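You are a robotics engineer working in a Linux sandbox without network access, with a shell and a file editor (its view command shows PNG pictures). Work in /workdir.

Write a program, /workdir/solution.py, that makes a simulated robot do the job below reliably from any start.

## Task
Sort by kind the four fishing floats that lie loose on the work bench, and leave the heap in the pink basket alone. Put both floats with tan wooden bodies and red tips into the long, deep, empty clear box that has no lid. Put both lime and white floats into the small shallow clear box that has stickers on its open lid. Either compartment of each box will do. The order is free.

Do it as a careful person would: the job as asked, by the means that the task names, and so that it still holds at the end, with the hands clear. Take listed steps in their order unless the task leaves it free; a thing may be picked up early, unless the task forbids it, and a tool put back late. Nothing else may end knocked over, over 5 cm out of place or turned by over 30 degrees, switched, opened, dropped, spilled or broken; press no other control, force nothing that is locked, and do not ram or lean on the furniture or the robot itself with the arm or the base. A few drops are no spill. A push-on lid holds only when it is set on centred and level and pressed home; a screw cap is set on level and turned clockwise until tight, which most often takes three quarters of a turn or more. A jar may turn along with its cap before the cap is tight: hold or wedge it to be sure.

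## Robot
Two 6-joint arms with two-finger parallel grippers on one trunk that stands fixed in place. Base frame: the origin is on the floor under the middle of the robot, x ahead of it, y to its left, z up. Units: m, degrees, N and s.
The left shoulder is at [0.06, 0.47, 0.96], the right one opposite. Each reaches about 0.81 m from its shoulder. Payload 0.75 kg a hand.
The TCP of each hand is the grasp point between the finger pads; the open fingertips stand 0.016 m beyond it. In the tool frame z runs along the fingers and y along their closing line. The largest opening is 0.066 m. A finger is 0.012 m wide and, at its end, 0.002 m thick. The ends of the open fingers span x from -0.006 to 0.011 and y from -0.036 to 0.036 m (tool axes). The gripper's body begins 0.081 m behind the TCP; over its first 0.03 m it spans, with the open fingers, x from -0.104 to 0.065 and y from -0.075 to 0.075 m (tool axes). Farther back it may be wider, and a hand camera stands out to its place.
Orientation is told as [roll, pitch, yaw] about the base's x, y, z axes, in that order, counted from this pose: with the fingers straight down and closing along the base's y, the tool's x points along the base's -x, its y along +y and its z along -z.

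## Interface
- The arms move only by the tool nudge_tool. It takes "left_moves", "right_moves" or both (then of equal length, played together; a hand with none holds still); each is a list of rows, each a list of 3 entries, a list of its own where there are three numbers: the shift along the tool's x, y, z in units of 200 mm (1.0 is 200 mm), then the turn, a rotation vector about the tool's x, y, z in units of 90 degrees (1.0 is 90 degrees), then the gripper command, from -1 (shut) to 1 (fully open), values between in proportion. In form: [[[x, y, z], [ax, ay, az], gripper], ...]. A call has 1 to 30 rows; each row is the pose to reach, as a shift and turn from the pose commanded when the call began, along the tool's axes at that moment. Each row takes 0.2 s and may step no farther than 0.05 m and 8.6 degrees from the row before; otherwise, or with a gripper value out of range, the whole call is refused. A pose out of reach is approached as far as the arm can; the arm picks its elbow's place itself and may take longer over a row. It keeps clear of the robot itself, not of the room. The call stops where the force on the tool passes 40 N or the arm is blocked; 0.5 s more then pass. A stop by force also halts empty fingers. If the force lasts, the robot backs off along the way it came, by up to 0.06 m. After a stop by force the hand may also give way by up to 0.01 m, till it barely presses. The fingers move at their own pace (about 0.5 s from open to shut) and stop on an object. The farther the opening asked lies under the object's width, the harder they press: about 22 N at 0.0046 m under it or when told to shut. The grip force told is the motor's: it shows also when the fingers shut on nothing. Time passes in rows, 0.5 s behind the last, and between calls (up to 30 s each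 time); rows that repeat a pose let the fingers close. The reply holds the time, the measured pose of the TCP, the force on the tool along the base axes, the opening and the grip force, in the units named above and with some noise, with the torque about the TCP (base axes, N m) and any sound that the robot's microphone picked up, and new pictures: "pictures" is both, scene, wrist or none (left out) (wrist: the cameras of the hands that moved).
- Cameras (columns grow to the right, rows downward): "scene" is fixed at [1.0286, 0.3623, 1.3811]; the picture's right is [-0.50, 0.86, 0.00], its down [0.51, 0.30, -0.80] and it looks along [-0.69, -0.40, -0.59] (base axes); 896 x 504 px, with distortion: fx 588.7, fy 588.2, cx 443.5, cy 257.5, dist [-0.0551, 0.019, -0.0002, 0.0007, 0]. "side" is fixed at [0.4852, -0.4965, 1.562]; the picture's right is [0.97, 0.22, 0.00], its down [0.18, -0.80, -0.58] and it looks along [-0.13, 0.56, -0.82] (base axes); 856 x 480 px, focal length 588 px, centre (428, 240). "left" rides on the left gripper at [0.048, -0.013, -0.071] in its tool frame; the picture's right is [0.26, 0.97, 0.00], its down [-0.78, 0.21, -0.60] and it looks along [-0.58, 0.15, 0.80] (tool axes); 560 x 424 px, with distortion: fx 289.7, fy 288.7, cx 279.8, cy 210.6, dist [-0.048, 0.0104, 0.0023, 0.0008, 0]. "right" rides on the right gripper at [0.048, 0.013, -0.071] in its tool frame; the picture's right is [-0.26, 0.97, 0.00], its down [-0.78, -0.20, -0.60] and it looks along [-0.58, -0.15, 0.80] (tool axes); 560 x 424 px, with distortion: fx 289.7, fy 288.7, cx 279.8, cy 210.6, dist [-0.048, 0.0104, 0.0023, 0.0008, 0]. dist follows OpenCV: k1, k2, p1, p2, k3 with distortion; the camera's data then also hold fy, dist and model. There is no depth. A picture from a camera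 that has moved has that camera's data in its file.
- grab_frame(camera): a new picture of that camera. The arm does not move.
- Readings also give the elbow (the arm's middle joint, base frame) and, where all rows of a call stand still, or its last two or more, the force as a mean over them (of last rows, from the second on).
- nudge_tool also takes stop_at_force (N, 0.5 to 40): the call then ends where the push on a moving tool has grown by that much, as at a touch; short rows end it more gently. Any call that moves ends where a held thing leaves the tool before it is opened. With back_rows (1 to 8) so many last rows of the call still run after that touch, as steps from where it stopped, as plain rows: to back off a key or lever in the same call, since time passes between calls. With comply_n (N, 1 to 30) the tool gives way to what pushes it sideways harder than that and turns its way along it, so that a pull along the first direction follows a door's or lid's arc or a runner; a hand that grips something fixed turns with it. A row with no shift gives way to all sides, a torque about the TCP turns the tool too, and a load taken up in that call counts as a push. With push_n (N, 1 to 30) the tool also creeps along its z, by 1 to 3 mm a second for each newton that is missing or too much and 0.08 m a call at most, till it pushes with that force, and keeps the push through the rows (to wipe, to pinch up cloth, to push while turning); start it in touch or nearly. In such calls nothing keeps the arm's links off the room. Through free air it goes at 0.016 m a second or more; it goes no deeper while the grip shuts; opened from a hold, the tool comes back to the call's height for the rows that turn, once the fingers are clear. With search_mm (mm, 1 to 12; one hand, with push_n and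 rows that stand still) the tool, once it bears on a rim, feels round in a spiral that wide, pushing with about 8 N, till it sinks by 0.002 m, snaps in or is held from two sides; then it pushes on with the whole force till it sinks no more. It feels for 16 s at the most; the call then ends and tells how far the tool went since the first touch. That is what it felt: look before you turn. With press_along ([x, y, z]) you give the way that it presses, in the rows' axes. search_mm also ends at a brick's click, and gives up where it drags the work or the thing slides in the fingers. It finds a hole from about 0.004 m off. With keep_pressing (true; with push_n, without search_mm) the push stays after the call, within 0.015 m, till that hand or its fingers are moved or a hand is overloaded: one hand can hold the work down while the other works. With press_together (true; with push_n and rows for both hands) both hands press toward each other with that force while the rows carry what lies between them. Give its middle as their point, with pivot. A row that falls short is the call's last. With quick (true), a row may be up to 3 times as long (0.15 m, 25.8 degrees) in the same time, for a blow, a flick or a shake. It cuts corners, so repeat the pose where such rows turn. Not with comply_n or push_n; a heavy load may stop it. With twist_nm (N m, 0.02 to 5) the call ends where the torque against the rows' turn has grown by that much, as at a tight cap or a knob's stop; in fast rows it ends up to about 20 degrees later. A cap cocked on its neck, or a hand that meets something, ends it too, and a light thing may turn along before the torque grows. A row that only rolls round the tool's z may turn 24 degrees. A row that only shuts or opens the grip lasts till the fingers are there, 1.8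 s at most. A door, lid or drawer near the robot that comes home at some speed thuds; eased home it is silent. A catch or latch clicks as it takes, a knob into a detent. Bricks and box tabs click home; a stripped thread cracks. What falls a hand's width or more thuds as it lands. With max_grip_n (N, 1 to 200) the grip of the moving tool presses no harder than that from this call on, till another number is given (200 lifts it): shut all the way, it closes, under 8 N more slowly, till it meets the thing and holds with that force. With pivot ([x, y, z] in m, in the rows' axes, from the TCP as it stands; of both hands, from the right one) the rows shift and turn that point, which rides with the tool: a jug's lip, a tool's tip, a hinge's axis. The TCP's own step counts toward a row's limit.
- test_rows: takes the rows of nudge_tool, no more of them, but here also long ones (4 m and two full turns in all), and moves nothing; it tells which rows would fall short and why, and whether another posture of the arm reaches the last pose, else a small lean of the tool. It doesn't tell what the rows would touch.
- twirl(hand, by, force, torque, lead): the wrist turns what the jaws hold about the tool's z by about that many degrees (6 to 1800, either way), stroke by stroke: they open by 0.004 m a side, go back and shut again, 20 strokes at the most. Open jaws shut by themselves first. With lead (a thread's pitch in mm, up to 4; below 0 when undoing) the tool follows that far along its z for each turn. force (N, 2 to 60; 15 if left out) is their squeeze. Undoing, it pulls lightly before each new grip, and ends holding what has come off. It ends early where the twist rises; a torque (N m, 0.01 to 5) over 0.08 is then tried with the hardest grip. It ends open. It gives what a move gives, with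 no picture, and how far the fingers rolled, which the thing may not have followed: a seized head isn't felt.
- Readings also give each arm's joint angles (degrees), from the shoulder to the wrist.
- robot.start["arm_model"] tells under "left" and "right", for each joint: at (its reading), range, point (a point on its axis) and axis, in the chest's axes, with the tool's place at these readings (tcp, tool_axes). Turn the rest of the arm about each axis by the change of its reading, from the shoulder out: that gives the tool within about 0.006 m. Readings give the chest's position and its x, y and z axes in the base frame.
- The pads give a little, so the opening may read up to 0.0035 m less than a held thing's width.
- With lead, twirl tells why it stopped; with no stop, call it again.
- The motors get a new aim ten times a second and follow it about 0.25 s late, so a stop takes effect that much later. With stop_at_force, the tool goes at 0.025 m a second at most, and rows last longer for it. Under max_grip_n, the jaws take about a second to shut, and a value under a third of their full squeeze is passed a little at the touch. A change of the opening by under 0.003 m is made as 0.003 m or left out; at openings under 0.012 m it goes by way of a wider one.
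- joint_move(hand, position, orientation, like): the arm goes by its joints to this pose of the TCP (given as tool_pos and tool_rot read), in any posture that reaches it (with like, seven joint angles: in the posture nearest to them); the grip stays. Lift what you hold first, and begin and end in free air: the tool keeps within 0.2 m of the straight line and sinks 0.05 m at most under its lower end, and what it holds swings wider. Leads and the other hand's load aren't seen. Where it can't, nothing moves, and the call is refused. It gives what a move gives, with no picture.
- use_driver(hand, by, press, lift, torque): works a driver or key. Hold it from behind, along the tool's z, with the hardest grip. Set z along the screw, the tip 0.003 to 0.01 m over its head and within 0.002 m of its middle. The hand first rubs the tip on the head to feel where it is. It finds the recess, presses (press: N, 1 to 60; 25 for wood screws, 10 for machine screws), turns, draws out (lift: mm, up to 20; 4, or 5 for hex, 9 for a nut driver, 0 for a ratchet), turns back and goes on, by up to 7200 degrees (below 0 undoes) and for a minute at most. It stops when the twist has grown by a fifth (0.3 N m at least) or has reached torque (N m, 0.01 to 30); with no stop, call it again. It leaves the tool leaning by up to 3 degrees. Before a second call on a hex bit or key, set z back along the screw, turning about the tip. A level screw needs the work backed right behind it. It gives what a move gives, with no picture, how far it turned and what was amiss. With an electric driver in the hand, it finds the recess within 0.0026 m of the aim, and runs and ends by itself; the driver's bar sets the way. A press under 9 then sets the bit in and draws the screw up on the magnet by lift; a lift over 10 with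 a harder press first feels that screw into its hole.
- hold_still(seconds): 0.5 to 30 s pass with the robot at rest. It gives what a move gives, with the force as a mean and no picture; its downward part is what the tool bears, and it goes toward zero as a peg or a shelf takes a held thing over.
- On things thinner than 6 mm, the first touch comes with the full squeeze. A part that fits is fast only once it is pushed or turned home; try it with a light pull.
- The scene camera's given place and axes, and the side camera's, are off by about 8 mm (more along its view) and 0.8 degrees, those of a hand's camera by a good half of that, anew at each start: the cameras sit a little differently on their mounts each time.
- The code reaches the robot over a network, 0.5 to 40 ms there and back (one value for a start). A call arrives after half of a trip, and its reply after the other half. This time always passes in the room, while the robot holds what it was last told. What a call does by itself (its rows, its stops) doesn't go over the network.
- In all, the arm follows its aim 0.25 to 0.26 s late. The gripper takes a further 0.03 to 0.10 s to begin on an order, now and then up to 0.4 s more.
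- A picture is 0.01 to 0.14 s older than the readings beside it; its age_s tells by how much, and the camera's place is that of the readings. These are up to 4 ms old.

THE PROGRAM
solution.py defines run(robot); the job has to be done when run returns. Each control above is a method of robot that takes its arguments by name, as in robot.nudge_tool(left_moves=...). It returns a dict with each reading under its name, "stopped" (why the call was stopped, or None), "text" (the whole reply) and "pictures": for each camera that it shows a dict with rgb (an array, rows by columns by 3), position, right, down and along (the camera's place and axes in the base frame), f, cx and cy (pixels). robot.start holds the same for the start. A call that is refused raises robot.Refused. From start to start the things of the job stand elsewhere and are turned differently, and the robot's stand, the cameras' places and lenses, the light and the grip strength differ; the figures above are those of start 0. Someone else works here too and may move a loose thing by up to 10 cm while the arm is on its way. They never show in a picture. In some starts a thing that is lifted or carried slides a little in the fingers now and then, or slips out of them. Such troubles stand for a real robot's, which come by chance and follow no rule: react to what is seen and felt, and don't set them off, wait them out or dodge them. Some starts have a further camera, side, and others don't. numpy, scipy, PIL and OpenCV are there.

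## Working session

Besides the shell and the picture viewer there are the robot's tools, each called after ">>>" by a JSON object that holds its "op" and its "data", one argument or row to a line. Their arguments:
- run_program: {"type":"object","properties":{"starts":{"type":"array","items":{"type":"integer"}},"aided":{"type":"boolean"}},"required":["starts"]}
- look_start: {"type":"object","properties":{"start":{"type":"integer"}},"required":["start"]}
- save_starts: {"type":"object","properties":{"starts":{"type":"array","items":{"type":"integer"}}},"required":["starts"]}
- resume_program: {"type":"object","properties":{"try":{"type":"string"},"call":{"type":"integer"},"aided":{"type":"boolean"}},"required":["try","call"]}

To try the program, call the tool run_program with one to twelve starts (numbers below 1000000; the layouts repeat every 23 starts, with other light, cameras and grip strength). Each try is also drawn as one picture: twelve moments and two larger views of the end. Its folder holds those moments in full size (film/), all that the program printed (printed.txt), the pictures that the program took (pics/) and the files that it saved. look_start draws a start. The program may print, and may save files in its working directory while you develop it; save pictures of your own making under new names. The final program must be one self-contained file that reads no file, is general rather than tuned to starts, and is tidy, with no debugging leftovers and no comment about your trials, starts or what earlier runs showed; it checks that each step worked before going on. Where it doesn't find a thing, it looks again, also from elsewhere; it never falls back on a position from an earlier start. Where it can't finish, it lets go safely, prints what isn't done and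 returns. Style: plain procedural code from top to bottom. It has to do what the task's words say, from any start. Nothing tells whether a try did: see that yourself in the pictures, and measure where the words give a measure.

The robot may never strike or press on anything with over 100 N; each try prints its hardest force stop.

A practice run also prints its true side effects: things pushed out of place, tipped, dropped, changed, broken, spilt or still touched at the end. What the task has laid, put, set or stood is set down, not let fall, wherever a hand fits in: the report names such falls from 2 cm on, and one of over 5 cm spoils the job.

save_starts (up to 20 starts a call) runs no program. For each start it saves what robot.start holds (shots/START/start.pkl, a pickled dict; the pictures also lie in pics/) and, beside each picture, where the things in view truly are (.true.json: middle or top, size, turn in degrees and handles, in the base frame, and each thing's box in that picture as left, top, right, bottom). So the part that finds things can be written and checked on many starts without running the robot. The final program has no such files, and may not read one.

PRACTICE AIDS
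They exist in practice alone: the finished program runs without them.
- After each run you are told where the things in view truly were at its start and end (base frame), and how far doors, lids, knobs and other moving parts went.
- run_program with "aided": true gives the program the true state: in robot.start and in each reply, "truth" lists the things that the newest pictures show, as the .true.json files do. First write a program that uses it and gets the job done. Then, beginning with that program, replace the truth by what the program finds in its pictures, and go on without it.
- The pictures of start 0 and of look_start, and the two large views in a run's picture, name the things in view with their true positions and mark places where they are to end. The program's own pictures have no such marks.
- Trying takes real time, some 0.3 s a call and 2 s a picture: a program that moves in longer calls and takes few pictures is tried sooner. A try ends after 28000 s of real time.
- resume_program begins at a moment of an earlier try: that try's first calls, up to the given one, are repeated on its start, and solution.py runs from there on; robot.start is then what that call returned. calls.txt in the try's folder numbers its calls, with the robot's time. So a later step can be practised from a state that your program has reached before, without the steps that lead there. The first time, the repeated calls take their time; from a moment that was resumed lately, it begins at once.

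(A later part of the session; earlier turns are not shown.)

```bash
cd /workdir && ls && cat build.sh && cat src/p1.py
```

```text
base.py
build.sh
fit004.pkl
kin.py
lg.py
o1.txt
o2.txt
pics
runs
shots
sol.py
solution.py
src
start0
t1.py
t2.py
t3.py
t4.py
t5.py
util.py
v
vis.py
#!/bin/bash
cd /workdir; cat src/p[0-9].py > sol.py
if [ "$1" = debug ]; then cat sol.py src/debug.py > solution.py; elif [ "$1" = final ]; then cp sol.py solution.py; fi
"""Sort the four loose fishing floats into their boxes.

The boxes are found by their bright rims, the floats by their colours. The rims and the hands' own
fingertips also calibrate the arms and cameras. Each float is pinched off the bench, carried low and
set down on the floor of its box; every step is checked by sight or by feel.
"""
import cv2
import numpy as np
from scipy.ndimage import gaussian_filter1d, maximum_filter, maximum_filter1d
from scipy.spatial.transform import Rotation

# ------------------------------------------------------------------ the things (metres, radians)

DEG = np.pi / 180
UP = np.array([0.0, 0.0, 1.0])
HANDS = ("left", "right")
BENCH = 0.76                                    # height of the bench top
WORK_AREA = (0.20, 0.86, -0.48, 0.52)           # x and y limits of the bench within the arms' reach

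# A box's x runs along it, with the divider at x = 0; the open lid lies on its +y side.
BOXES = {
    "deep": {"half": np.array([0.108, 0.048]), "height": 0.062, "lid": None},
    "shallow": {"half": np.array([0.063, 0.045]), "height": 0.030, "lid": (0.047, 0.137)},
}
WALL = 0.002
STICKERS = np.array([[0.0294, 0.094, 0.024], [-0.038, 0.0675, 0.024], [0.040, 0.065, 0.024]])

# Floats, in mm from the thickest place toward the antenna: radii, and the upper ends of the colours.
FLOATS = {
    "wooden": {
        "box": "deep",
        "at": [-27, -25, -20, -15, -10, -5, 0, 4, 7, 10, 12, 13.5, 27],
        "radius": [0.5, 2.4, 3.8, 4.7, 5.4, 5.9, 6.1, 6.1, 5.7, 4.5, 2.5, 1.2, 1.3],
        "bands": [(-1.5, "tan"), (4.5, "yellow"), (13.5, "red"), (18, "yellow"), (27, "red")],
    },
    "lime": {
        "box": "shallow",
        "at": [-21.5, -20, -16, -11, -6, 0, 6, 11, 14, 15.5, 29.5],
        "radius": [0.5, 2.2, 4.2, 5.6, 6.4, 6.7, 6.1, 4.6, 2.8, 1.3, 1.4],
        "bands": [(-10.3, "white"), (15.5, "lime"), (18, "white"), (23, "lime"), (29.5, "red")],
    },
}
CHROMA = {"tan": (60, 45), "yellow": (140, 15), "red": (20, 165), "lime": (165, -18), "white": (0, 0)}  # G-B, R-G
FLOAT_RADIUS = 0.0064
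FLOATS_OF_A_KIND = 2

# ------------------------------------------------------------------ the robot

JOINTS = [0, 1, 3, 4, 5, 6]                     # the readings that belong to real joints
FINGERS_DOWN = np.diag([-1.0, 1.0, -1.0])
FULL_OPENING = 0.066
WRIST_TO_TCP = 0.2
WRIST_REACH = 0.594                             # farthest the wrist is sent from the shoulder
PAD = np.array([0.004, 0.0, 0.011])             # where a float is pinched, in the tool frame
# Cross-sections of a finger: tool z, least and greatest x, inner and outer y beyond half the opening.
FINGER = np.array([
    [0.016, -0.001, 0.009, -0.001, 0.002],
    [0.003, -0.006, 0.012, 0.000, 0.008],
    [-0.017, -0.012, 0.017, 0.002, 0.017],
    [-0.037, -0.021, 0.024, 0.004, 0.026],
    [-0.052, -0.028, 0.029, 0.005, 0.028],
    [-0.081, -0.022, 0.022, 0.006, 0.028],
])
# Blocks around the rail and the two camera housings, as least and greatest x, y, z.
BODY = np.array([
    [[-0.022, -0.076, -0.115], [0.022, 0.076, -0.081]],
    [[0.038, -0.026, -0.094], [0.066, 0.026, -0.068]],
    [[-0.110, -0.026, -0.140], [-0.055, 0.026, -0.092]],
])
# A finger's outline in its hand's camera: far root, far tip, near tip, near root.
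FINGER_OUTLINE = np.array([[-14.0, 2.5, -26.4], [0.1, -1.3, 13.8], [9.5, -0.8, 15.1], [16.1, 12.3, -16.5]]) / 1000

# ------------------------------------------------------------------ the unknowns and how well they are known

ARM_SPREAD = np.r_[np.array([0.9, 0.9, 0.9, 3.5, 3.5, 3.5]) * DEG, [0.0035] * 3, [0.35 * DEG] * 3]
CAMERA_SPREAD = np.r_[[0.007] * 3, [0.7 * DEG] * 3]
BOX_SPREAD = np.array([0.05, 0.05, 20 * DEG])
PLAY_SPREAD = np.r_[[0.001] * 3, [0.3 * DEG] * 3]   # what a hand's pose is off by in a single picture
SPREADS = {"left": ARM_SPREAD, "right": ARM_SPREAD, "scene": CAMERA_SPREAD, "side": CAMERA_SPREAD,
           "deep": BOX_SPREAD, "shallow": BOX_SPREAD, "play": PLAY_SPREAD}


def new_world(start):
    """All that the program knows: estimates with their covariance, the readings and the commands."""
    ends = np.cumsum([len(s) for s in SPREADS.values()])
    spread = np.concatenate(list(SPREADS.values()))
    return {
        "slot": {name: np.arange(end - len(s), end) for (name, s), end in zip(SPREADS.items(), ends)},
        "x": np.zeros(len(spread)),
        "cov": np.diag(spread ** 2),
        "found": set(),
        "calibrated": set(),
        "floats": [],
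        "model": start["arm_model"],
        "chest": np.array(start["chest position"]),
        "fixed": [name for name in ("scene", "side") if name in start["pictures"]],
        "reading": start,
        "arm": {},
        "rng": np.random.default_rng(1),
    }


def forget(world, name, value):
    """Give an unknown a new value and take it as no better known than at first."""
    slot = world["slot"][name]
    world["x"][slot] = value
    world["cov"][slot, :] = world["cov"][:, slot] = 0
    world["cov"][slot, slot] = SPREADS[name] ** 2


def slopes(function, x, slots):
    """The derivatives of function(x) by the unknowns in slots."""
    base = function(x)
    columns = []
    for i in slots:
        shifted = x.copy()
        shifted[i] += 1e-5
        columns.append((function(shifted) - base) / 1e-5)
    return base, np.stack(columns, 1)


def absorb(world, misfit, names):
    """Robust, iterated Kalman update; misfit(x) gives measurement errors in units of their noise."""
    slots = np.concatenate([world["slot"][name] for name in names])
    before, cov = world["x"], world["cov"]
    x = before.copy()
    for turn in range(4):
        error, jacobian = slopes(misfit, x, slots)
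        noise = 1 + error ** 2 if turn else np.ones(len(error))
        cross = cov[:, slots] @ jacobian.T
        gain = np.linalg.solve(jacobian @ cross[slots] + np.diag(noise), cross.T).T
        x = before + gain @ (jacobian @ (x - before)[slots] - error)
    cov = cov - gain @ cross.T
    world["x"], world["cov"] = x, (cov + cov.T) / 2


# ------------------------------------------------------------------ geometry and kinematics

def turn_by(vector):
    return cv2.Rodrigues(np.asarray(vector, float))[0]


def turn_of(matrix):
    return Rotation.from_matrix(matrix).as_rotvec()


def wrap(angle):
    return (angle + np.pi) % (2 * np.pi) - np.pi


def unit(v):
    return v / (np.linalg.norm(v, axis=-1, keepdims=True) + 1e-12)


def level(yaw):
    """The level direction with this heading."""
    return np.stack([np.cos(yaw), np.sin(yaw), np.zeros_like(yaw)], -1)


def heading(v):
    return np.arctan2(v[..., 1], v[..., 0])


def tool_axes(yaw, roll=0.0, pitch=0.0):
    """Fingers down, then turned; roll is the slope of the closing line, pitch the lean about it."""
    angles = np.stack(np.broadcast_arrays(yaw, roll, pitch), -1)
    return Rotation.from_euler("ZXY", angles).as_matrix() @ FINGERS_DOWN


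def shoulder(world, hand):
    return world["chest"] + world["model"][hand]["point"][1]


def forward(world, hand, q):
    """The TCP, the tool's axes and the Jacobian at joint angles q."""
    model = world["model"][hand]
    axes, shift = np.eye(3), world["chest"]
    points, lines = [], []
    for i, angle in zip(JOINTS, q):
        point, line = np.array(model["point"][i]), unit(np.array(model["axis"][i]))
        points.append(axes @ point + shift)
        lines.append(axes @ line)
        axes = axes @ turn_by(line * (angle - model["at"][i] * DEG))
        shift = points[-1] - axes @ point
    tcp = axes @ model["tcp"] + shift
    u, _, v = np.linalg.svd(np.array(model["tool_axes"]).T)
    return tcp, axes @ u @ v, np.vstack([np.cross(lines, tcp - np.array(points)).T, np.transpose(lines)])


def inverse(world, hand, tcp, axes, seed):
    """The joint angles near seed that give this pose, or come closest to it."""
    q = np.array(seed, float)
    for _ in range(40):
        at, turned, jacobian = forward(world, hand, q)
        error = np.r_[tcp - at, turn_of(axes @ turned.T)]
        if np.abs(error).max() < 2e-5:
            break
        step = np.linalg.solve(jacobian.T @ jacobian + 1e-5 * np.eye(6), jacobian.T @ error)
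        q += step / max(1.0, np.abs(step).max() / 0.3)
        q[2] = max(q[2], 20 * DEG)
    return q


def spin_of(world, hand, tcp, axes):
    """How far the tool is turned about the vertical from the arm's plane."""
    outward = heading(tcp - axes[..., 2] * WRIST_TO_TCP - shoulder(world, hand))
    own = np.arctan2(-axes[..., 1, 0] - axes[..., 0, 1], axes[..., 1, 1] - axes[..., 0, 0])
    return wrap(own - outward)


def posture(world, hand, tcp, axes):
    """The joint angles for a pose, with the elbow up and the wrist within its range."""
    side = 1 if hand == "right" else -1
    outward = heading(tcp - shoulder(world, hand))
    seed = [side * outward, 35 * DEG, 65 * DEG, 0, 65 * DEG, -side * spin_of(world, hand, tcp, axes)]
    return inverse(world, hand, tcp, axes, seed)


def wrist_distance(world, hand, tcp, axes):
    return np.linalg.norm(tcp - axes[..., 2] * WRIST_TO_TCP - shoulder(world, hand), axis=-1)


def read_pose(reading, hand):
    turned = Rotation.from_euler("xyz", reading[hand + "_tool_rot"], degrees=True).as_matrix()
    return np.array(reading[hand + "_tool_pos"]), turned @ FINGERS_DOWN


def read_joints(world, hand):
    """The motors' angles; the pose reading gives them more finely than the joint reading does."""
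    rough = np.array(world["reading"][hand + "_joint angles"])[JOINTS] * DEG
    return inverse(world, hand, *read_pose(world["reading"], hand), rough)


def joint_offsets(world, hand):
    return world["x"][world["slot"][hand][:6]]


def true_pose(world, hand):
    return forward(world, hand, read_joints(world, hand) + joint_offsets(world, hand))[:2]


def finger_points(opening, z):
    """The corners of both fingers' cross-sections at these tool z, as (finger, point, xyz)."""
    z = np.asarray(z, float)
    x0, x1, y0, y1 = (np.interp(-z, -FINGER[:, 0], FINGER[:, k]) for k in range(1, 5))
    one = np.concatenate([np.stack([x, y + opening / 2, z], 1) for x in (x0, x1) for y in (y0, y1)])
    return np.stack([one, one * [1, -1, 1]])


def box_pose(world, box, x=None):
    """The middle of a box's foot and its axes."""
    px, py, yaw = (world["x"] if x is None else x)[world["slot"][box]]
    return np.array([px, py, BENCH]), turn_by(UP * yaw)


def box_holding(world, point):
    """The box that a point lies in or over, if any."""
    for box in sorted(world["found"]):
        origin, axes = box_pose(world, box)
        if (np.abs((point - origin) @ axes)[:2] < BOXES[box]["half"]).all():
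            return box
    return None
```

```bash
cd /workdir && cat src/p2.py && cat t5.py && cat util.py lg.py
```

```text
# ------------------------------------------------------------------ cameras

def project(camera, points):
    local = (points - camera["position"]) @ camera["axes"]
    depth = np.maximum(local[..., 2], 1e-3)
    x, y = np.clip(local[..., 0] / depth, -1.6, 1.6), np.clip(local[..., 1] / depth, -1.6, 1.6)
    k1, k2, p1, p2, k3 = camera["dist"]
    r2 = x * x + y * y
    radial = 1 + r2 * (k1 + r2 * (k2 + r2 * k3))
    bent = np.stack([x * radial + 2 * p1 * x * y + p2 * (r2 + 2 * x * x),
                     y * radial + p1 * (r2 + 2 * y * y) + 2 * p2 * x * y], -1)
    return bent * camera["focal"] + camera["centre"]


def sample(image, pixels, outside=0.0):
    """The image's values at any array of pixel positions."""
    flat = pixels.reshape(-1, 2).astype(np.float32)
    padded = np.vstack([flat, np.zeros((-len(flat) % 1024, 2), np.float32)]).reshape(-1, 1024, 2)
    values = cv2.remap(image, padded, None, cv2.INTER_LINEAR, borderValue=(outside,) * 4)
    return values.reshape((-1,) + image.shape[2:])[:len(flat)].reshape(pixels.shape[:-1] + image.shape[2:])


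def displaced(camera, change):
    """A camera shifted by change[:3] and turned about itself by change[3:]."""
    return dict(camera, position=camera["position"] + change[:3], axes=turn_by(change[3:]) @ camera["axes"])


def seen_from(camera, origin, axes):
    """A camera expressed in another frame."""
    return dict(camera, position=(camera["position"] - origin) @ axes, axes=axes.T @ camera["axes"])


def make_shot(world, name, picture):
    """A picture with its camera as told: in the base frame if fixed, in the tool frame if on a hand."""
    rgb = picture["rgb"].astype(np.float32)
    told = Rotation.from_matrix(np.array([picture["right"], picture["down"], picture["along"]]).T)
    camera = {
        "position": np.array(picture["position"], float),
        "axes": told.as_matrix(),
        "focal": np.array([picture["f"], picture.get("fy", picture["f"])]),
        "centre": np.array([picture["cx"], picture["cy"]]),
        "dist": np.array(picture.get("dist", np.zeros(5)), float),
    }
    shot = {
        "name": name,
        "camera": camera,
        "grey": cv2.GaussianBlur(rgb.mean(2), (0, 0), 0.6),
        "chroma": np.dstack([rgb[..., 1] - rgb[..., 2], rgb[..., 0] - rgb[..., 1]]),
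        "clear": np.ones(rgb.shape[:2], np.float32),
    }
    if name in HANDS:
        shot["camera"] = seen_from(camera, *read_pose(world["reading"], name))
        shot["joints"] = read_joints(world, name)
        shot["opening"] = world["reading"][name + "_width"]
    return shot


def mounted_camera(world, shot, x):
    """A shot's camera, corrected for how it sits on its mount."""
    return displaced(shot["camera"], x[world["slot"][shot["name"]][-6:]])


def camera_of(world, shot, x=None):
    """A shot's camera in the base frame, with all corrections."""
    x = world["x"] if x is None else x
    camera = mounted_camera(world, shot, x)
    if shot["name"] in HANDS:
        tcp, axes, _ = forward(world, shot["name"], shot["joints"] + x[world["slot"][shot["name"]][:6]])
        camera = dict(camera, position=tcp + axes @ camera["position"], axes=axes @ camera["axes"])
    return displaced(camera, x[world["slot"]["play"]])


def mask_fingers(world, shot):
    """Mark what the hand's own fingers hide in its picture."""
    camera = mounted_camera(world, shot, world["x"])
    for section in (np.linspace(0.016, -0.02, 5), np.linspace(-0.02, -0.037, 4), np.linspace(-0.037, -0.08, 12)):
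        for finger in finger_points(shot["opening"], section):
            local = (finger - camera["position"]) @ camera["axes"]
            local = local[local[:, 2] > 0.004]
            pixels = local[:, :2] / local[:, 2:] * camera["focal"] + camera["centre"]
            cv2.fillConvexPoly(shot["clear"], cv2.convexHull(pixels.astype(np.int32)), 0)


def plan_view(camera, area, height, cell):
    """A level grid over an area, and the pixels that show it."""
    xs, ys = np.arange(area[0], area[1], cell), np.arange(area[2], area[3], cell)
    grid = np.stack(np.broadcast_arrays(xs[None, :], ys[:, None], height), -1)
    return grid, project(camera, grid)


def around(point, radius):
    return point[0] - radius, point[0] + radius, point[1] - radius, point[1] + radius


# ------------------------------------------------------------------ fitting outlines to pictures

def cut_up(lines, length):
    """Lines cut into short pieces: their middles, and their spans from end to end."""
    middles, spans = [], []
    for a, b in np.array(lines, float):
        count = max(1, round(np.linalg.norm(b - a) / length))
        middles += [a + (b - a) * (k + 0.5) / count for k in range(count)]
        spans += [(b - a) / count] * count
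    return np.array(middles), np.array(spans)


def rim_outline(box):
    """The top edges of a box's walls, divider and lid."""
    x, y = BOXES[box]["half"] - WALL / 2
    z, corner = BOXES[box]["height"] - 0.0005, 0.005
    lines = [((0, corner - y, z - 0.001), (0, y - corner, z - 0.001))]
    frames = [(-y, y)]
    if BOXES[box]["lid"]:
        frames.append((BOXES[box]["lid"][0] + WALL / 2, BOXES[box]["lid"][1] - WALL / 2))
    for y0, y1 in frames:
        lines += [((corner - x, side, z), (x - corner, side, z)) for side in (y0, y1)]
        lines += [((side, y0 + corner, z), (side, y1 - corner, z)) for side in (-x, x)]
    return cut_up(lines, 0.011)


def finger_outline(opening):
    """The fingers' edges in their hand's picture, running so that the finger is always on one side."""
    lines = []
    for side in (-1, 1):
        corners = ((FINGER_OUTLINE + [0, opening / 2, 0]) * [1, side, 1])[::side]
        lines += [(a + 0.07 * (b - a), b - 0.07 * (b - a)) for a, b in zip(corners, corners[1:])]
    return cut_up(lines, 0.004)


def ridge_strength(middle, one_side, other_side):
    """How clearly, from 0 to 1, a line stands out bright from both its sides."""
    least = np.log((middle + 25) / (np.maximum(one_side, other_side) + 25))
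    most = np.log((middle + 25) / (np.minimum(one_side, other_side) + 25))
    edge = np.tanh(np.maximum(most + 2 * np.minimum(least, 0), 0) / 0.15) * (least > -0.02)
    return np.nan_to_num(0.75 * np.tanh(np.maximum(least, 0) / 0.07) + 0.25 * edge) * (middle > 70)


def cross_cuts(shot, camera, middles, spans, reach, rim):
    """Across each piece of an outline, how much the picture looks like a rim, or like a finger's edge.

    Gives the pieces' pixels, their normals, the step in pixels between samples, and the strengths.
    """
    pixels = project(camera, middles)
    along = project(camera, middles + spans / 2) - project(camera, middles - spans / 2)
    normals = unit(along[:, ::-1] * [-1, 1])
    distance = np.linalg.norm(middles - camera["position"], axis=1)
    step = np.maximum(0.5, 0.00055 * camera["focal"][0] / distance) if rim else np.full(len(middles), 0.6)
    half = int(min(200, np.max(reach / step))) + 10
    across = (np.arange(-half, half + 1) * step[:, None])[:, :, None, None] * normals[:, None, None]
    spots = pixels[:, None, None] + across + np.linspace(-0.4, 0.4, 5)[:, None] * along[:, None, None]
    grey = sample(shot["grey"], spots, np.nan).mean(2)
    before, after = grey[:, :-8], grey[:, 8:]
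    if rim:
        strength = ridge_strength(grey[:, 4:-4], before, after)
    else:
        rise = np.maximum(grey[:, 2:-6] - grey[:, 6:-2], 0) / np.maximum(np.maximum(before, after), 40)
        strength = np.nan_to_num(np.tanh(rise / 0.35) * np.clip((110 - np.minimum(before, after)) / 30, 0, 1))
    return pixels, normals, step, strength


def align_outline(world, shot, camera, outline, cov, rim=True):
    """The camera, within covariance cov of the given one, in which an outline fits the picture best."""
    rng, information = world["rng"], np.linalg.inv(cov)
    change, left_over = np.zeros(6), cov
    height, width = shot["grey"].shape
    for blurs in ((9, 6, 4, 3, 2, 1.2, 0.6), (3, 2, 1.2, 0.6), (2, 1.2, 0.6)):
        now = displaced(camera, change)
        pixels = project(now, outline[0])
        near = (pixels > -30).all(1) & (pixels < [width + 30, height + 30]).all(1)
        if near.sum() < 6:
            break
        middles, spans = outline[0][near], outline[1][near]
        normals = cross_cuts(shot, now, middles, spans, 0, rim)[1]
        jacobian = slopes(lambda d: (project(displaced(now, d), middles) * normals).sum(1), np.zeros(6), range(6))[1]
        reach = 3 * np.sqrt(((jacobian @ left_over) * jacobian).sum(1))
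        _, _, step, strength = cross_cuts(shot, now, middles, spans, reach, rim)
        jacobian /= step[:, None]
        stiffness, half = jacobian.T @ jacobian / len(middles), strength.shape[1] // 2
        tries = rng.multivariate_normal(np.zeros(6), left_over, 8000, method="cholesky")
        for blur in np.repeat(blurs, 2):
            soft = gaussian_filter1d(maximum_filter1d(strength, 2 * int(blur) + 1, axis=1), max(0.7, 0.7 * blur), axis=1)
            soft[:, [0, -1]] = 0
            index = np.clip(np.rint(tries @ jacobian.T).astype(int) + half, 0, 2 * half)
            total = tries + change
            score = soft[np.arange(len(middles)), index].sum(1) - ((total @ information) * total).sum(1) / 2
            best = tries[np.argsort(-score)[:70]]
            jitter = np.linalg.inv(4 * information + stiffness * 4 / blur ** 2)
            tries = np.vstack([best, np.repeat(best, 20, 0) + rng.multivariate_normal(np.zeros(6), jitter, 1400, method="cholesky")])
        change = change + best[0]
        left_over = np.linalg.inv(2 * information + stiffness / 4)
    return displaced(camera, change)


def trace_outline(shot, camera, outline, rim=True):
    """The places where the picture bears out an aligned outline, and how much of it should show."""
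    in_view = sample(shot["clear"], project(camera, outline[0])) > 0.99
    trace = {"expected": int(in_view.sum()), "count": 0, "score": 0.0, "crossed": 0}
    if not in_view.any():
        return trace
    middles, spans = outline[0][in_view], outline[1][in_view]
    pixels, normals, step, strength = cross_cuts(shot, camera, middles, spans, 0, rim)
    strength = strength[:, 2:-2]
    peak = strength.max(1)
    weight = np.maximum(strength - peak[:, None] / 2, 0)
    offset = weight @ np.arange(-4, 5) / (weight.sum(1) + 1e-9)
    good = (peak > 0.3) & (np.abs(offset) < 3)
    lengthwise = np.abs(unit(spans)[:, 0]) > 0.7
    trace.update(count=int(good.sum()), score=float(peak[good].sum()),
                 crossed=int(min((good & lengthwise).sum(), (good & ~lengthwise).sum())),
                 middles=middles[good], normals=normals[good], noise=2 * step[good],
                 pixels=(pixels + normals * (offset * step)[:, None])[good])
    return trace


def trace_misfit(trace, camera):
    return ((project(camera, trace["middles"]) - trace["pixels"]) * trace["normals"]).sum(1) / trace["noise"]


def calibrate_mount(world, shots):
    """Find how a hand's camera sits from the open fingers, which stand out in the mean of its pictures."""
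    hand = shots[0]["name"]
    shot = dict(shots[0], grey=np.mean([s["grey"] for s in shots], 0))
    outline = finger_outline(shot["opening"])
    camera = align_outline(world, shot, shot["camera"], outline, np.diag(ARM_SPREAD[6:] ** 2), rim=False)
    trace = trace_outline(shot, camera, outline, rim=False)
    if trace["count"] < 0.7 * len(outline[0]):
        return False
    absorb(world, lambda x: trace_misfit(trace, mounted_camera(world, shot, x)), [hand])
    return True


# ------------------------------------------------------------------ finding the boxes

def box_camera(world, shot, box, x=None):
    return seen_from(camera_of(world, shot, x), *box_pose(world, box, x))


def sticker_strength(shot, camera):
    """How clearly, from 0 to 3, the stickers show on the lid; the camera is in the box's frame."""
    ring = level(np.arange(8) * np.pi / 4 + 0.4) * [0.022, 0.014, 0]
    inner = sample(shot["grey"], project(camera, STICKERS[:, None] + 0.22 * ring), np.nan).mean(1)
    outer = np.median(sample(shot["grey"], project(camera, STICKERS[:, None] + ring), np.nan), 1)
    return float(np.nan_to_num(np.tanh(np.maximum(np.log((inner + 25) / (outer + 25)), 0) / 0.1)).sum())


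def match_box(world, shot, box, camera, cov):
    camera = align_outline(world, shot, camera, rim_outline(box), cov)
    trace = trace_outline(shot, camera, rim_outline(box))
    if BOXES[box]["lid"]:
        trace["score"] += 3 * sticker_strength(shot, camera)
    return trace


def match_known_box(world, shot, box):
    """Trace a box where it is expected, searching as widely as the estimates leave open."""
    camera = box_camera(world, shot, box)

    def change(x):
        other = box_camera(world, shot, box, x)
        return np.r_[other["position"], turn_of(other["axes"] @ camera["axes"].T)]

    slots = np.concatenate([world["slot"][name] for name in (shot["name"], box, "play")])
    jacobian = slopes(change, world["x"], slots)[1]
    return match_box(world, shot, box, camera, 2 * jacobian @ world["cov"][np.ix_(slots, slots)] @ jacobian.T)


def box_guesses(shot, camera, box, area):
    """The few poses (x, y, yaw) in an area at which the most of a box's rim lies on bright lines."""
    cell, bins = 0.0015, 12
    margin = 0.15
    wide = (area[0] - margin, area[1] + margin, area[2] - margin, area[3] + margin)
    grid, pixels = plan_view(camera, wide, BENCH + BOXES[box]["height"], cell)
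    grain = cell * camera["focal"][0] / max(camera["position"][2] - BENCH, 0.05)
    top = sample(cv2.GaussianBlur(shot["grey"], (0, 0), 0.25 * grain), pixels)
    clear = cv2.erode(sample(shot["clear"], pixels), np.ones((5, 5)))
    ridges = []
    for direction in level(np.arange(bins) * np.pi / bins)[:, :2]:
        def strip(shift):
            spots = 8 + np.linspace(-3.5, 3.5, 15)[:, None] * direction + shift * direction[::-1] * [-1, 1]
            kernel = np.prod(np.maximum(1 - np.abs(np.dstack(np.meshgrid(range(17), range(17)))[:, :, None] - spots), 0), 3)
            return cv2.filter2D(top, -1, kernel.mean(2))
        ridge = ridge_strength(strip(0), strip(-2.4), strip(2.4)) * clear
        ridges.append(cv2.GaussianBlur(cv2.dilate(ridge.astype(np.float32), np.ones((4, 4))), (0, 0), 1)[::2, ::2].copy())
    middles, spans = rim_outline(box)
    rim = round(margin / cell / 2)
    rows, columns = ridges[0].shape[0] - 2 * rim, ridges[0].shape[1] - 2 * rim
    guesses = []
    for yaw in np.arange(0, 360 if BOXES[box]["lid"] else 180, 3) * DEG:
        cells = np.rint(middles @ turn_by(UP * yaw).T / (2 * cell)).astype(int) + rim
        kinds = np.rint((heading(spans) + yaw) / np.pi * bins).astype(int) % bins
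        score = np.zeros((rows, columns), np.float32)
        for (i, j, _), k in zip(cells, kinds):
            score += ridges[k][j:j + rows, i:i + columns]
        j, i = np.unravel_index(score.argmax(), score.shape)
        guesses.append((score[j, i], np.r_[grid[2 * (j + rim), 2 * (i + rim), :2], yaw]))
    chosen = []
    for _, pose in sorted(guesses, key=lambda guess: -guess[0]):
        if all(np.hypot(*(pose - other)[:2]) > 0.02 or abs(np.sin(pose[2] - other[2])) > 0.2 for other in chosen):
            chosen.append(pose)
    return chosen[:4]


def search_box(world, shot, box, area):
    """The best trace of a box anywhere in an area, with the pose that it was found from."""
    camera = camera_of(world, shot)
    best = None
    for pose in box_guesses(shot, camera, box, area):
        local = seen_from(camera, np.r_[pose[:2], BENCH], turn_by(UP * pose[2]))
        swing = np.r_[np.cross(UP, local["position"]), UP] * 2 * DEG
        cov = np.diag(np.r_[0.003, 0.003, 0.004, [0.2 * DEG] * 3] ** 2) + np.outer(swing, swing)
        trace = dict(match_box(world, shot, box, local, cov), pose=pose)
        if best is None or trace["score"] > best["score"]:
            best = trace
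    return best


def is_whole_box(box, trace):
    """Whether a trace is good enough to tell by itself where a box stands."""
    return trace["score"] > 0.5 * len(rim_outline(box)[0]) and trace["count"] > 0.7 * trace["expected"]


def bears_out(trace):
    """Whether a trace confirms a box at the place where it was expected."""
    return trace["count"] >= max(10, 0.6 * trace["expected"]) and trace["crossed"] >= 2


def absorb_box(world, shot, box, trace):
    if "pose" in trace:
        forget(world, box, trace["pose"])
        world["found"].add(box)
    absorb(world, lambda x: trace_misfit(trace, box_camera(world, shot, box, x)), [shot["name"], box, "play"])


def observe_box(world, shot, box, search):
    """Update a box from a shot; with search, look around for it if it isn't plainly in its place."""
    known = box in world["found"]
    trace = match_known_box(world, shot, box) if known else None
    if search and not (known and trace["count"] > 0.85 * max(trace["expected"], 15)):
        other = search_box(world, shot, box, around(box_pose(world, box)[0], 0.16) if known else WORK_AREA)
        if is_whole_box(box, other) and not (known and other["score"] < 1.15 * trace["score"] + 2):
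            trace = other
    if trace is None or not bears_out(trace):
        return False
    absorb_box(world, shot, box, trace)
    return True


# ------------------------------------------------------------------ finding the floats

def float_pattern(kind):
    """Spots on and beside a float: along, across and toward the viewer (m), and their chroma."""
    shape = FLOATS[kind]
    spots, colours = [], []
    for at in np.arange(shape["at"][0] - 5, shape["at"][-1] + 5, 2.0):
        on = shape["at"][0] < at < shape["at"][-1]
        radius = np.interp(at, shape["at"], shape["radius"]) if on else 0.0
        colour = CHROMA[next(name for end, name in shape["bands"] if at < end)] if on else (0, 0)
        for share in (-0.72, 0, 0.72) if radius > 2.5 else (0,):
            spots.append((at, share * radius, np.sqrt(1 - share ** 2) * radius))
            colours.append(colour)
        for gap in (1.8, 4.5):
            spots += [(at, radius + gap, 0), (at, -radius - gap, 0)]
            colours += [(0, 0), (0, 0)]
    return np.array(spots) / 1000, np.array(colours, np.float32)


def float_likeness(shot, camera, kind, centres, directions):
    """For each pose tried, how well a float's colours correlate with the picture, and how strong they are."""
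    spots, colours = float_pattern(kind)
    across = unit(np.cross(camera["position"] - centres, directions))
    frames = np.stack([directions, across, np.cross(directions, across)], 1)
    pixels = project(camera, centres[:, None] + spots @ frames)
    weight = (sample(shot["clear"], pixels) > 0.99)[..., None].astype(np.float32)
    count = weight.sum(1, keepdims=True) + 1e-6
    seen = sample(shot["chroma"], pixels)
    seen = (seen - (seen * weight).sum(1, keepdims=True) / count) * weight
    wanted = (colours - (colours * weight).sum(1, keepdims=True) / count) * weight
    product, power = (seen * wanted).sum((1, 2)), (wanted ** 2).sum((1, 2)) + 1e-6
    shown = power / ((colours - colours.mean(0)) ** 2).sum()
    likeness = product / np.sqrt(power * ((seen ** 2).sum((1, 2)) + 1e-6))
    return likeness * np.minimum(1, 0.4 + shown) * (0.9 + 0.1 * np.minimum(shown, 1)), product / power


def refine(world, score, tries, spread, rounds, keep=6, brood=15):
    """Random search: the best of tries (rows of parameters), bred with ever smaller changes."""
    for k in range(rounds):
        best = tries[np.argsort(-score(tries))[:keep]]
        changes = world["rng"].normal(size=(len(best) * brood, len(spread))) * spread * 0.65 ** k
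        tries = np.vstack([best, np.repeat(best, brood, 0) + changes])
    scores = score(tries)
    return tries[scores.argmax()], float(scores.max())


def fit_lying_float(world, shot, camera, kind, spot):
    """The float of a kind that best explains a patch of colour at spot, lying level at its height."""
    def likeness(tries):
        centres = np.c_[tries[:, :2], np.full(len(tries), spot[2])]
        return float_likeness(shot, camera, kind, centres, level(tries[:, 2]))

    yaws, shifts = (v.ravel() for v in np.meshgrid(np.arange(0, 360, 20) * DEG, [-0.007, -0.002, 0.003, 0.009]))
    tries = np.c_[spot[:2] + shifts[:, None] * level(yaws)[:, :2], yaws]
    rough = likeness(tries)[0].max()
    if rough < 0.4:
        return {"likeness": rough}
    best, score = refine(world, lambda t: likeness(t)[0], tries, np.array([0.002, 0.002, 8 * DEG]), 6)
    return {"kind": kind, "centre": np.r_[best[:2], spot[2]], "yaw": best[2], "likeness": score,
            "strength": float(likeness(best[None])[1][0])}


def see_floats(world, shot, area):
    """The floats that a shot shows in an area, on the bench or on the floor of a box."""
    camera = camera_of(world, shot)
    grid, pixels = plan_view(camera, area, BENCH + FLOAT_RADIUS, 0.002)
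    colour = sample(shot["chroma"], pixels).sum(2) * sample(shot["clear"], pixels)
    patch = cv2.GaussianBlur(colour, (0, 0), 1.5) - cv2.GaussianBlur(colour, (0, 0), 6)
    peaks = np.argwhere((patch == maximum_filter(patch, 9)) & (patch > 10))
    floats = []
    for j, i in sorted(peaks, key=lambda peak: -patch[tuple(peak)])[:40]:
        if any(np.linalg.norm(grid[j, i] - f["centre"]) < 0.01 for f in floats):
            continue
        best = max((fit_lying_float(world, shot, camera, kind, grid[j, i]) for kind in FLOATS),
                   key=lambda f: f["likeness"])
        if best["likeness"] > 0.72 and best["strength"] > 0.12:
            sight = best["centre"] - camera["position"]
            best["blur"] = sight @ sight / abs(sight[2]) / camera["focal"][0] / best["likeness"] ** 4
            floats.append(best)
    return distinct(floats, 0.011)


def distinct(floats, apart):
    """The floats, without second and less sharp sightings of the same one."""
    kept = []
    for one in sorted(floats, key=lambda f: f["blur"]):
        if all(np.linalg.norm(one["centre"] - other["centre"]) > apart for other in kept):
            kept.append(one)
    return kept


def see_held_float(world, shot, held):
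    """How the float lies in the fingers now, in the tool frame; None if the picture doesn't tell."""
    camera = mounted_camera(world, shot, world["x"])
    unmasked = dict(shot, clear=np.ones_like(shot["clear"]))

    def poses(tries):
        centres = np.c_[tries[:, 0], np.zeros(len(tries)), tries[:, 1]]
        return centres, unit(np.c_[np.cos(tries[:, 2]), tries[:, 3], np.sin(tries[:, 2])])

    def score(tries):
        strain = (((tries - expected) / [0.02, 0.008, 60 * DEG, 0.4]) ** 2).sum(1)
        return float_likeness(unmasked, camera, held["kind"], *poses(tries))[0] - 0.05 * strain

    expected = np.array([held["centre"][0], held["centre"][2], np.arctan2(held["axis"][2], held["axis"][0]), 0])
    spread = np.array([0.005, 0.002, 15 * DEG, 0.05])
    best, likeness = refine(world, score, expected + world["rng"].normal(size=(400, 4)) * spread, spread / 2, 6)
    centres, directions = poses(best[None])
    return dict(held, centre=centres[0], axis=directions[0], likeness=likeness) if likeness > 0.6 else None

import sys,time
from util import load
from sol import *
NAMES={'deep':'deep sorting box','shallow':'labelled sorting box'}
for i in range(int(sys.argv[1]),int(sys.argv[2])):
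    s,th=load(i)
    for c in('scene','side'):
        w=new_world(s); shot=make_shot(w,c,s['pictures'][c]); out=f'{i:2d} {c:5s}'; t0=time.time()
        for b in BOXES:
            tr=search_box(w,shot,b,WORK_AREA); t=[t for t in th if t['name']==NAMES[b]][0]
            e=tr['pose']-np.r_[t['centre'][:2],t['yaw']*DEG]; ey=wrap(e[2]) if b=='shallow' else wrap(2*e[2])/2
            bad=np.hypot(*e[:2])>.04 or abs(ey)>.1
            out+=' | %s %4.0f/%d n %2d/%2d e %3.0f %4.0f %s%s'%(b[0],tr['score'],len(rim_outline(b)[0]),tr['count'],tr['expected'],np.hypot(*e[:2])*1e3,ey/DEG,'ok' if is_whole_box(b,tr) else '--',' BAD' if bad else '')
        t1=time.time(); F=see_floats(w,shot,WORK_AREA); out+=' |'
        T=[t for t in th if 'float' in t['name']]
        for f in F:
            d=[np.linalg.norm(f['centre'][:2]-t['centre'][:2]) for t in T]; t=T[np.argmin(d)]
            ok=min(d)<.04 and f['kind'] in t['name']
            out+=' %s%.2f/%.1f%s'%(f['kind'][0],f['likeness'],f['strength'],('' if abs(wrap(f['yaw']-t['yaw']*DEG))<.15 else '(%d)'%(wrap(f['yaw']-t['yaw']*DEG)/DEG)) if ok else '!FALSE%s'%f['centre'][:2].round(2))
        print(out,'' if len(F)==4 else 'N=%d'%len(F),'%.1f %.1f'%(t1-t0,time.time()-t1),flush=True)
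import pickle,json,numpy as np,cv2,glob,os
def load(i):
    s=pickle.load(open(f'/workdir/shots/{i}/start.pkl','rb'))
    th={}
    for c in ['scene','side','left','right']:
        f=f'/workdir/shots/{i}/pics/000_{c}.true.json'
        if os.path.exists(f):
            for t in json.load(open(f))['things']:
                th[(t['name'],tuple(t['centre']))]=t
    return s,list(th.values())
import pickle,numpy as np,cv2,glob,sys
def log(run):
    return pickle.load(open(glob.glob(f'/workdir/runs/{run}*/log.pkl')[0],'rb'))
def sheet(ims,cols,name,q=88):
    ims=list(ims)
    h=max(i.shape[0] for i in ims); w=max(i.shape[1] for i in ims)
    ims=[cv2.copyMakeBorder(i,0,h-i.shape[0],0,w-i.shape[1],0) for i in ims]
    while len(ims)%cols: ims.append(np.zeros_like(ims[0]))
    cv2.imwrite(name,np.vstack([np.hstack(ims[j:j+cols]) for j in range(0,len(ims),cols)]),[1,q])
from scipy.spatial.transform import Rotation as Rot
R0=np.diag([-1.,1.,-1.])
def pose(h,r):
    return np.array(r[h+'_tool_pos']),Rot.from_euler('xyz',r[h+'_tool_rot'],degrees=True).as_matrix()@R0
def proj(p,X):
    A=np.array([p['right'],p['down'],p['along']]); c=(np.asarray(X)-p['position'])@A.T
    x=c[...,0]/c[...,2]; y=c[...,1]/c[...,2]
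    k1,k2,p1,p2,k3=p.get('dist',np.zeros(5)); r2=x*x+y*y; s=1+r2*(k1+r2*(k2+r2*k3))
    return np.stack([p['f']*(x*s+2*p1*x*y+p2*(r2+2*x*x))+p['cx'],p.get('fy',p['f'])*(y*s+p1*(r2+2*y*y)+2*p2*x*y)+p['cy']],-1)
```

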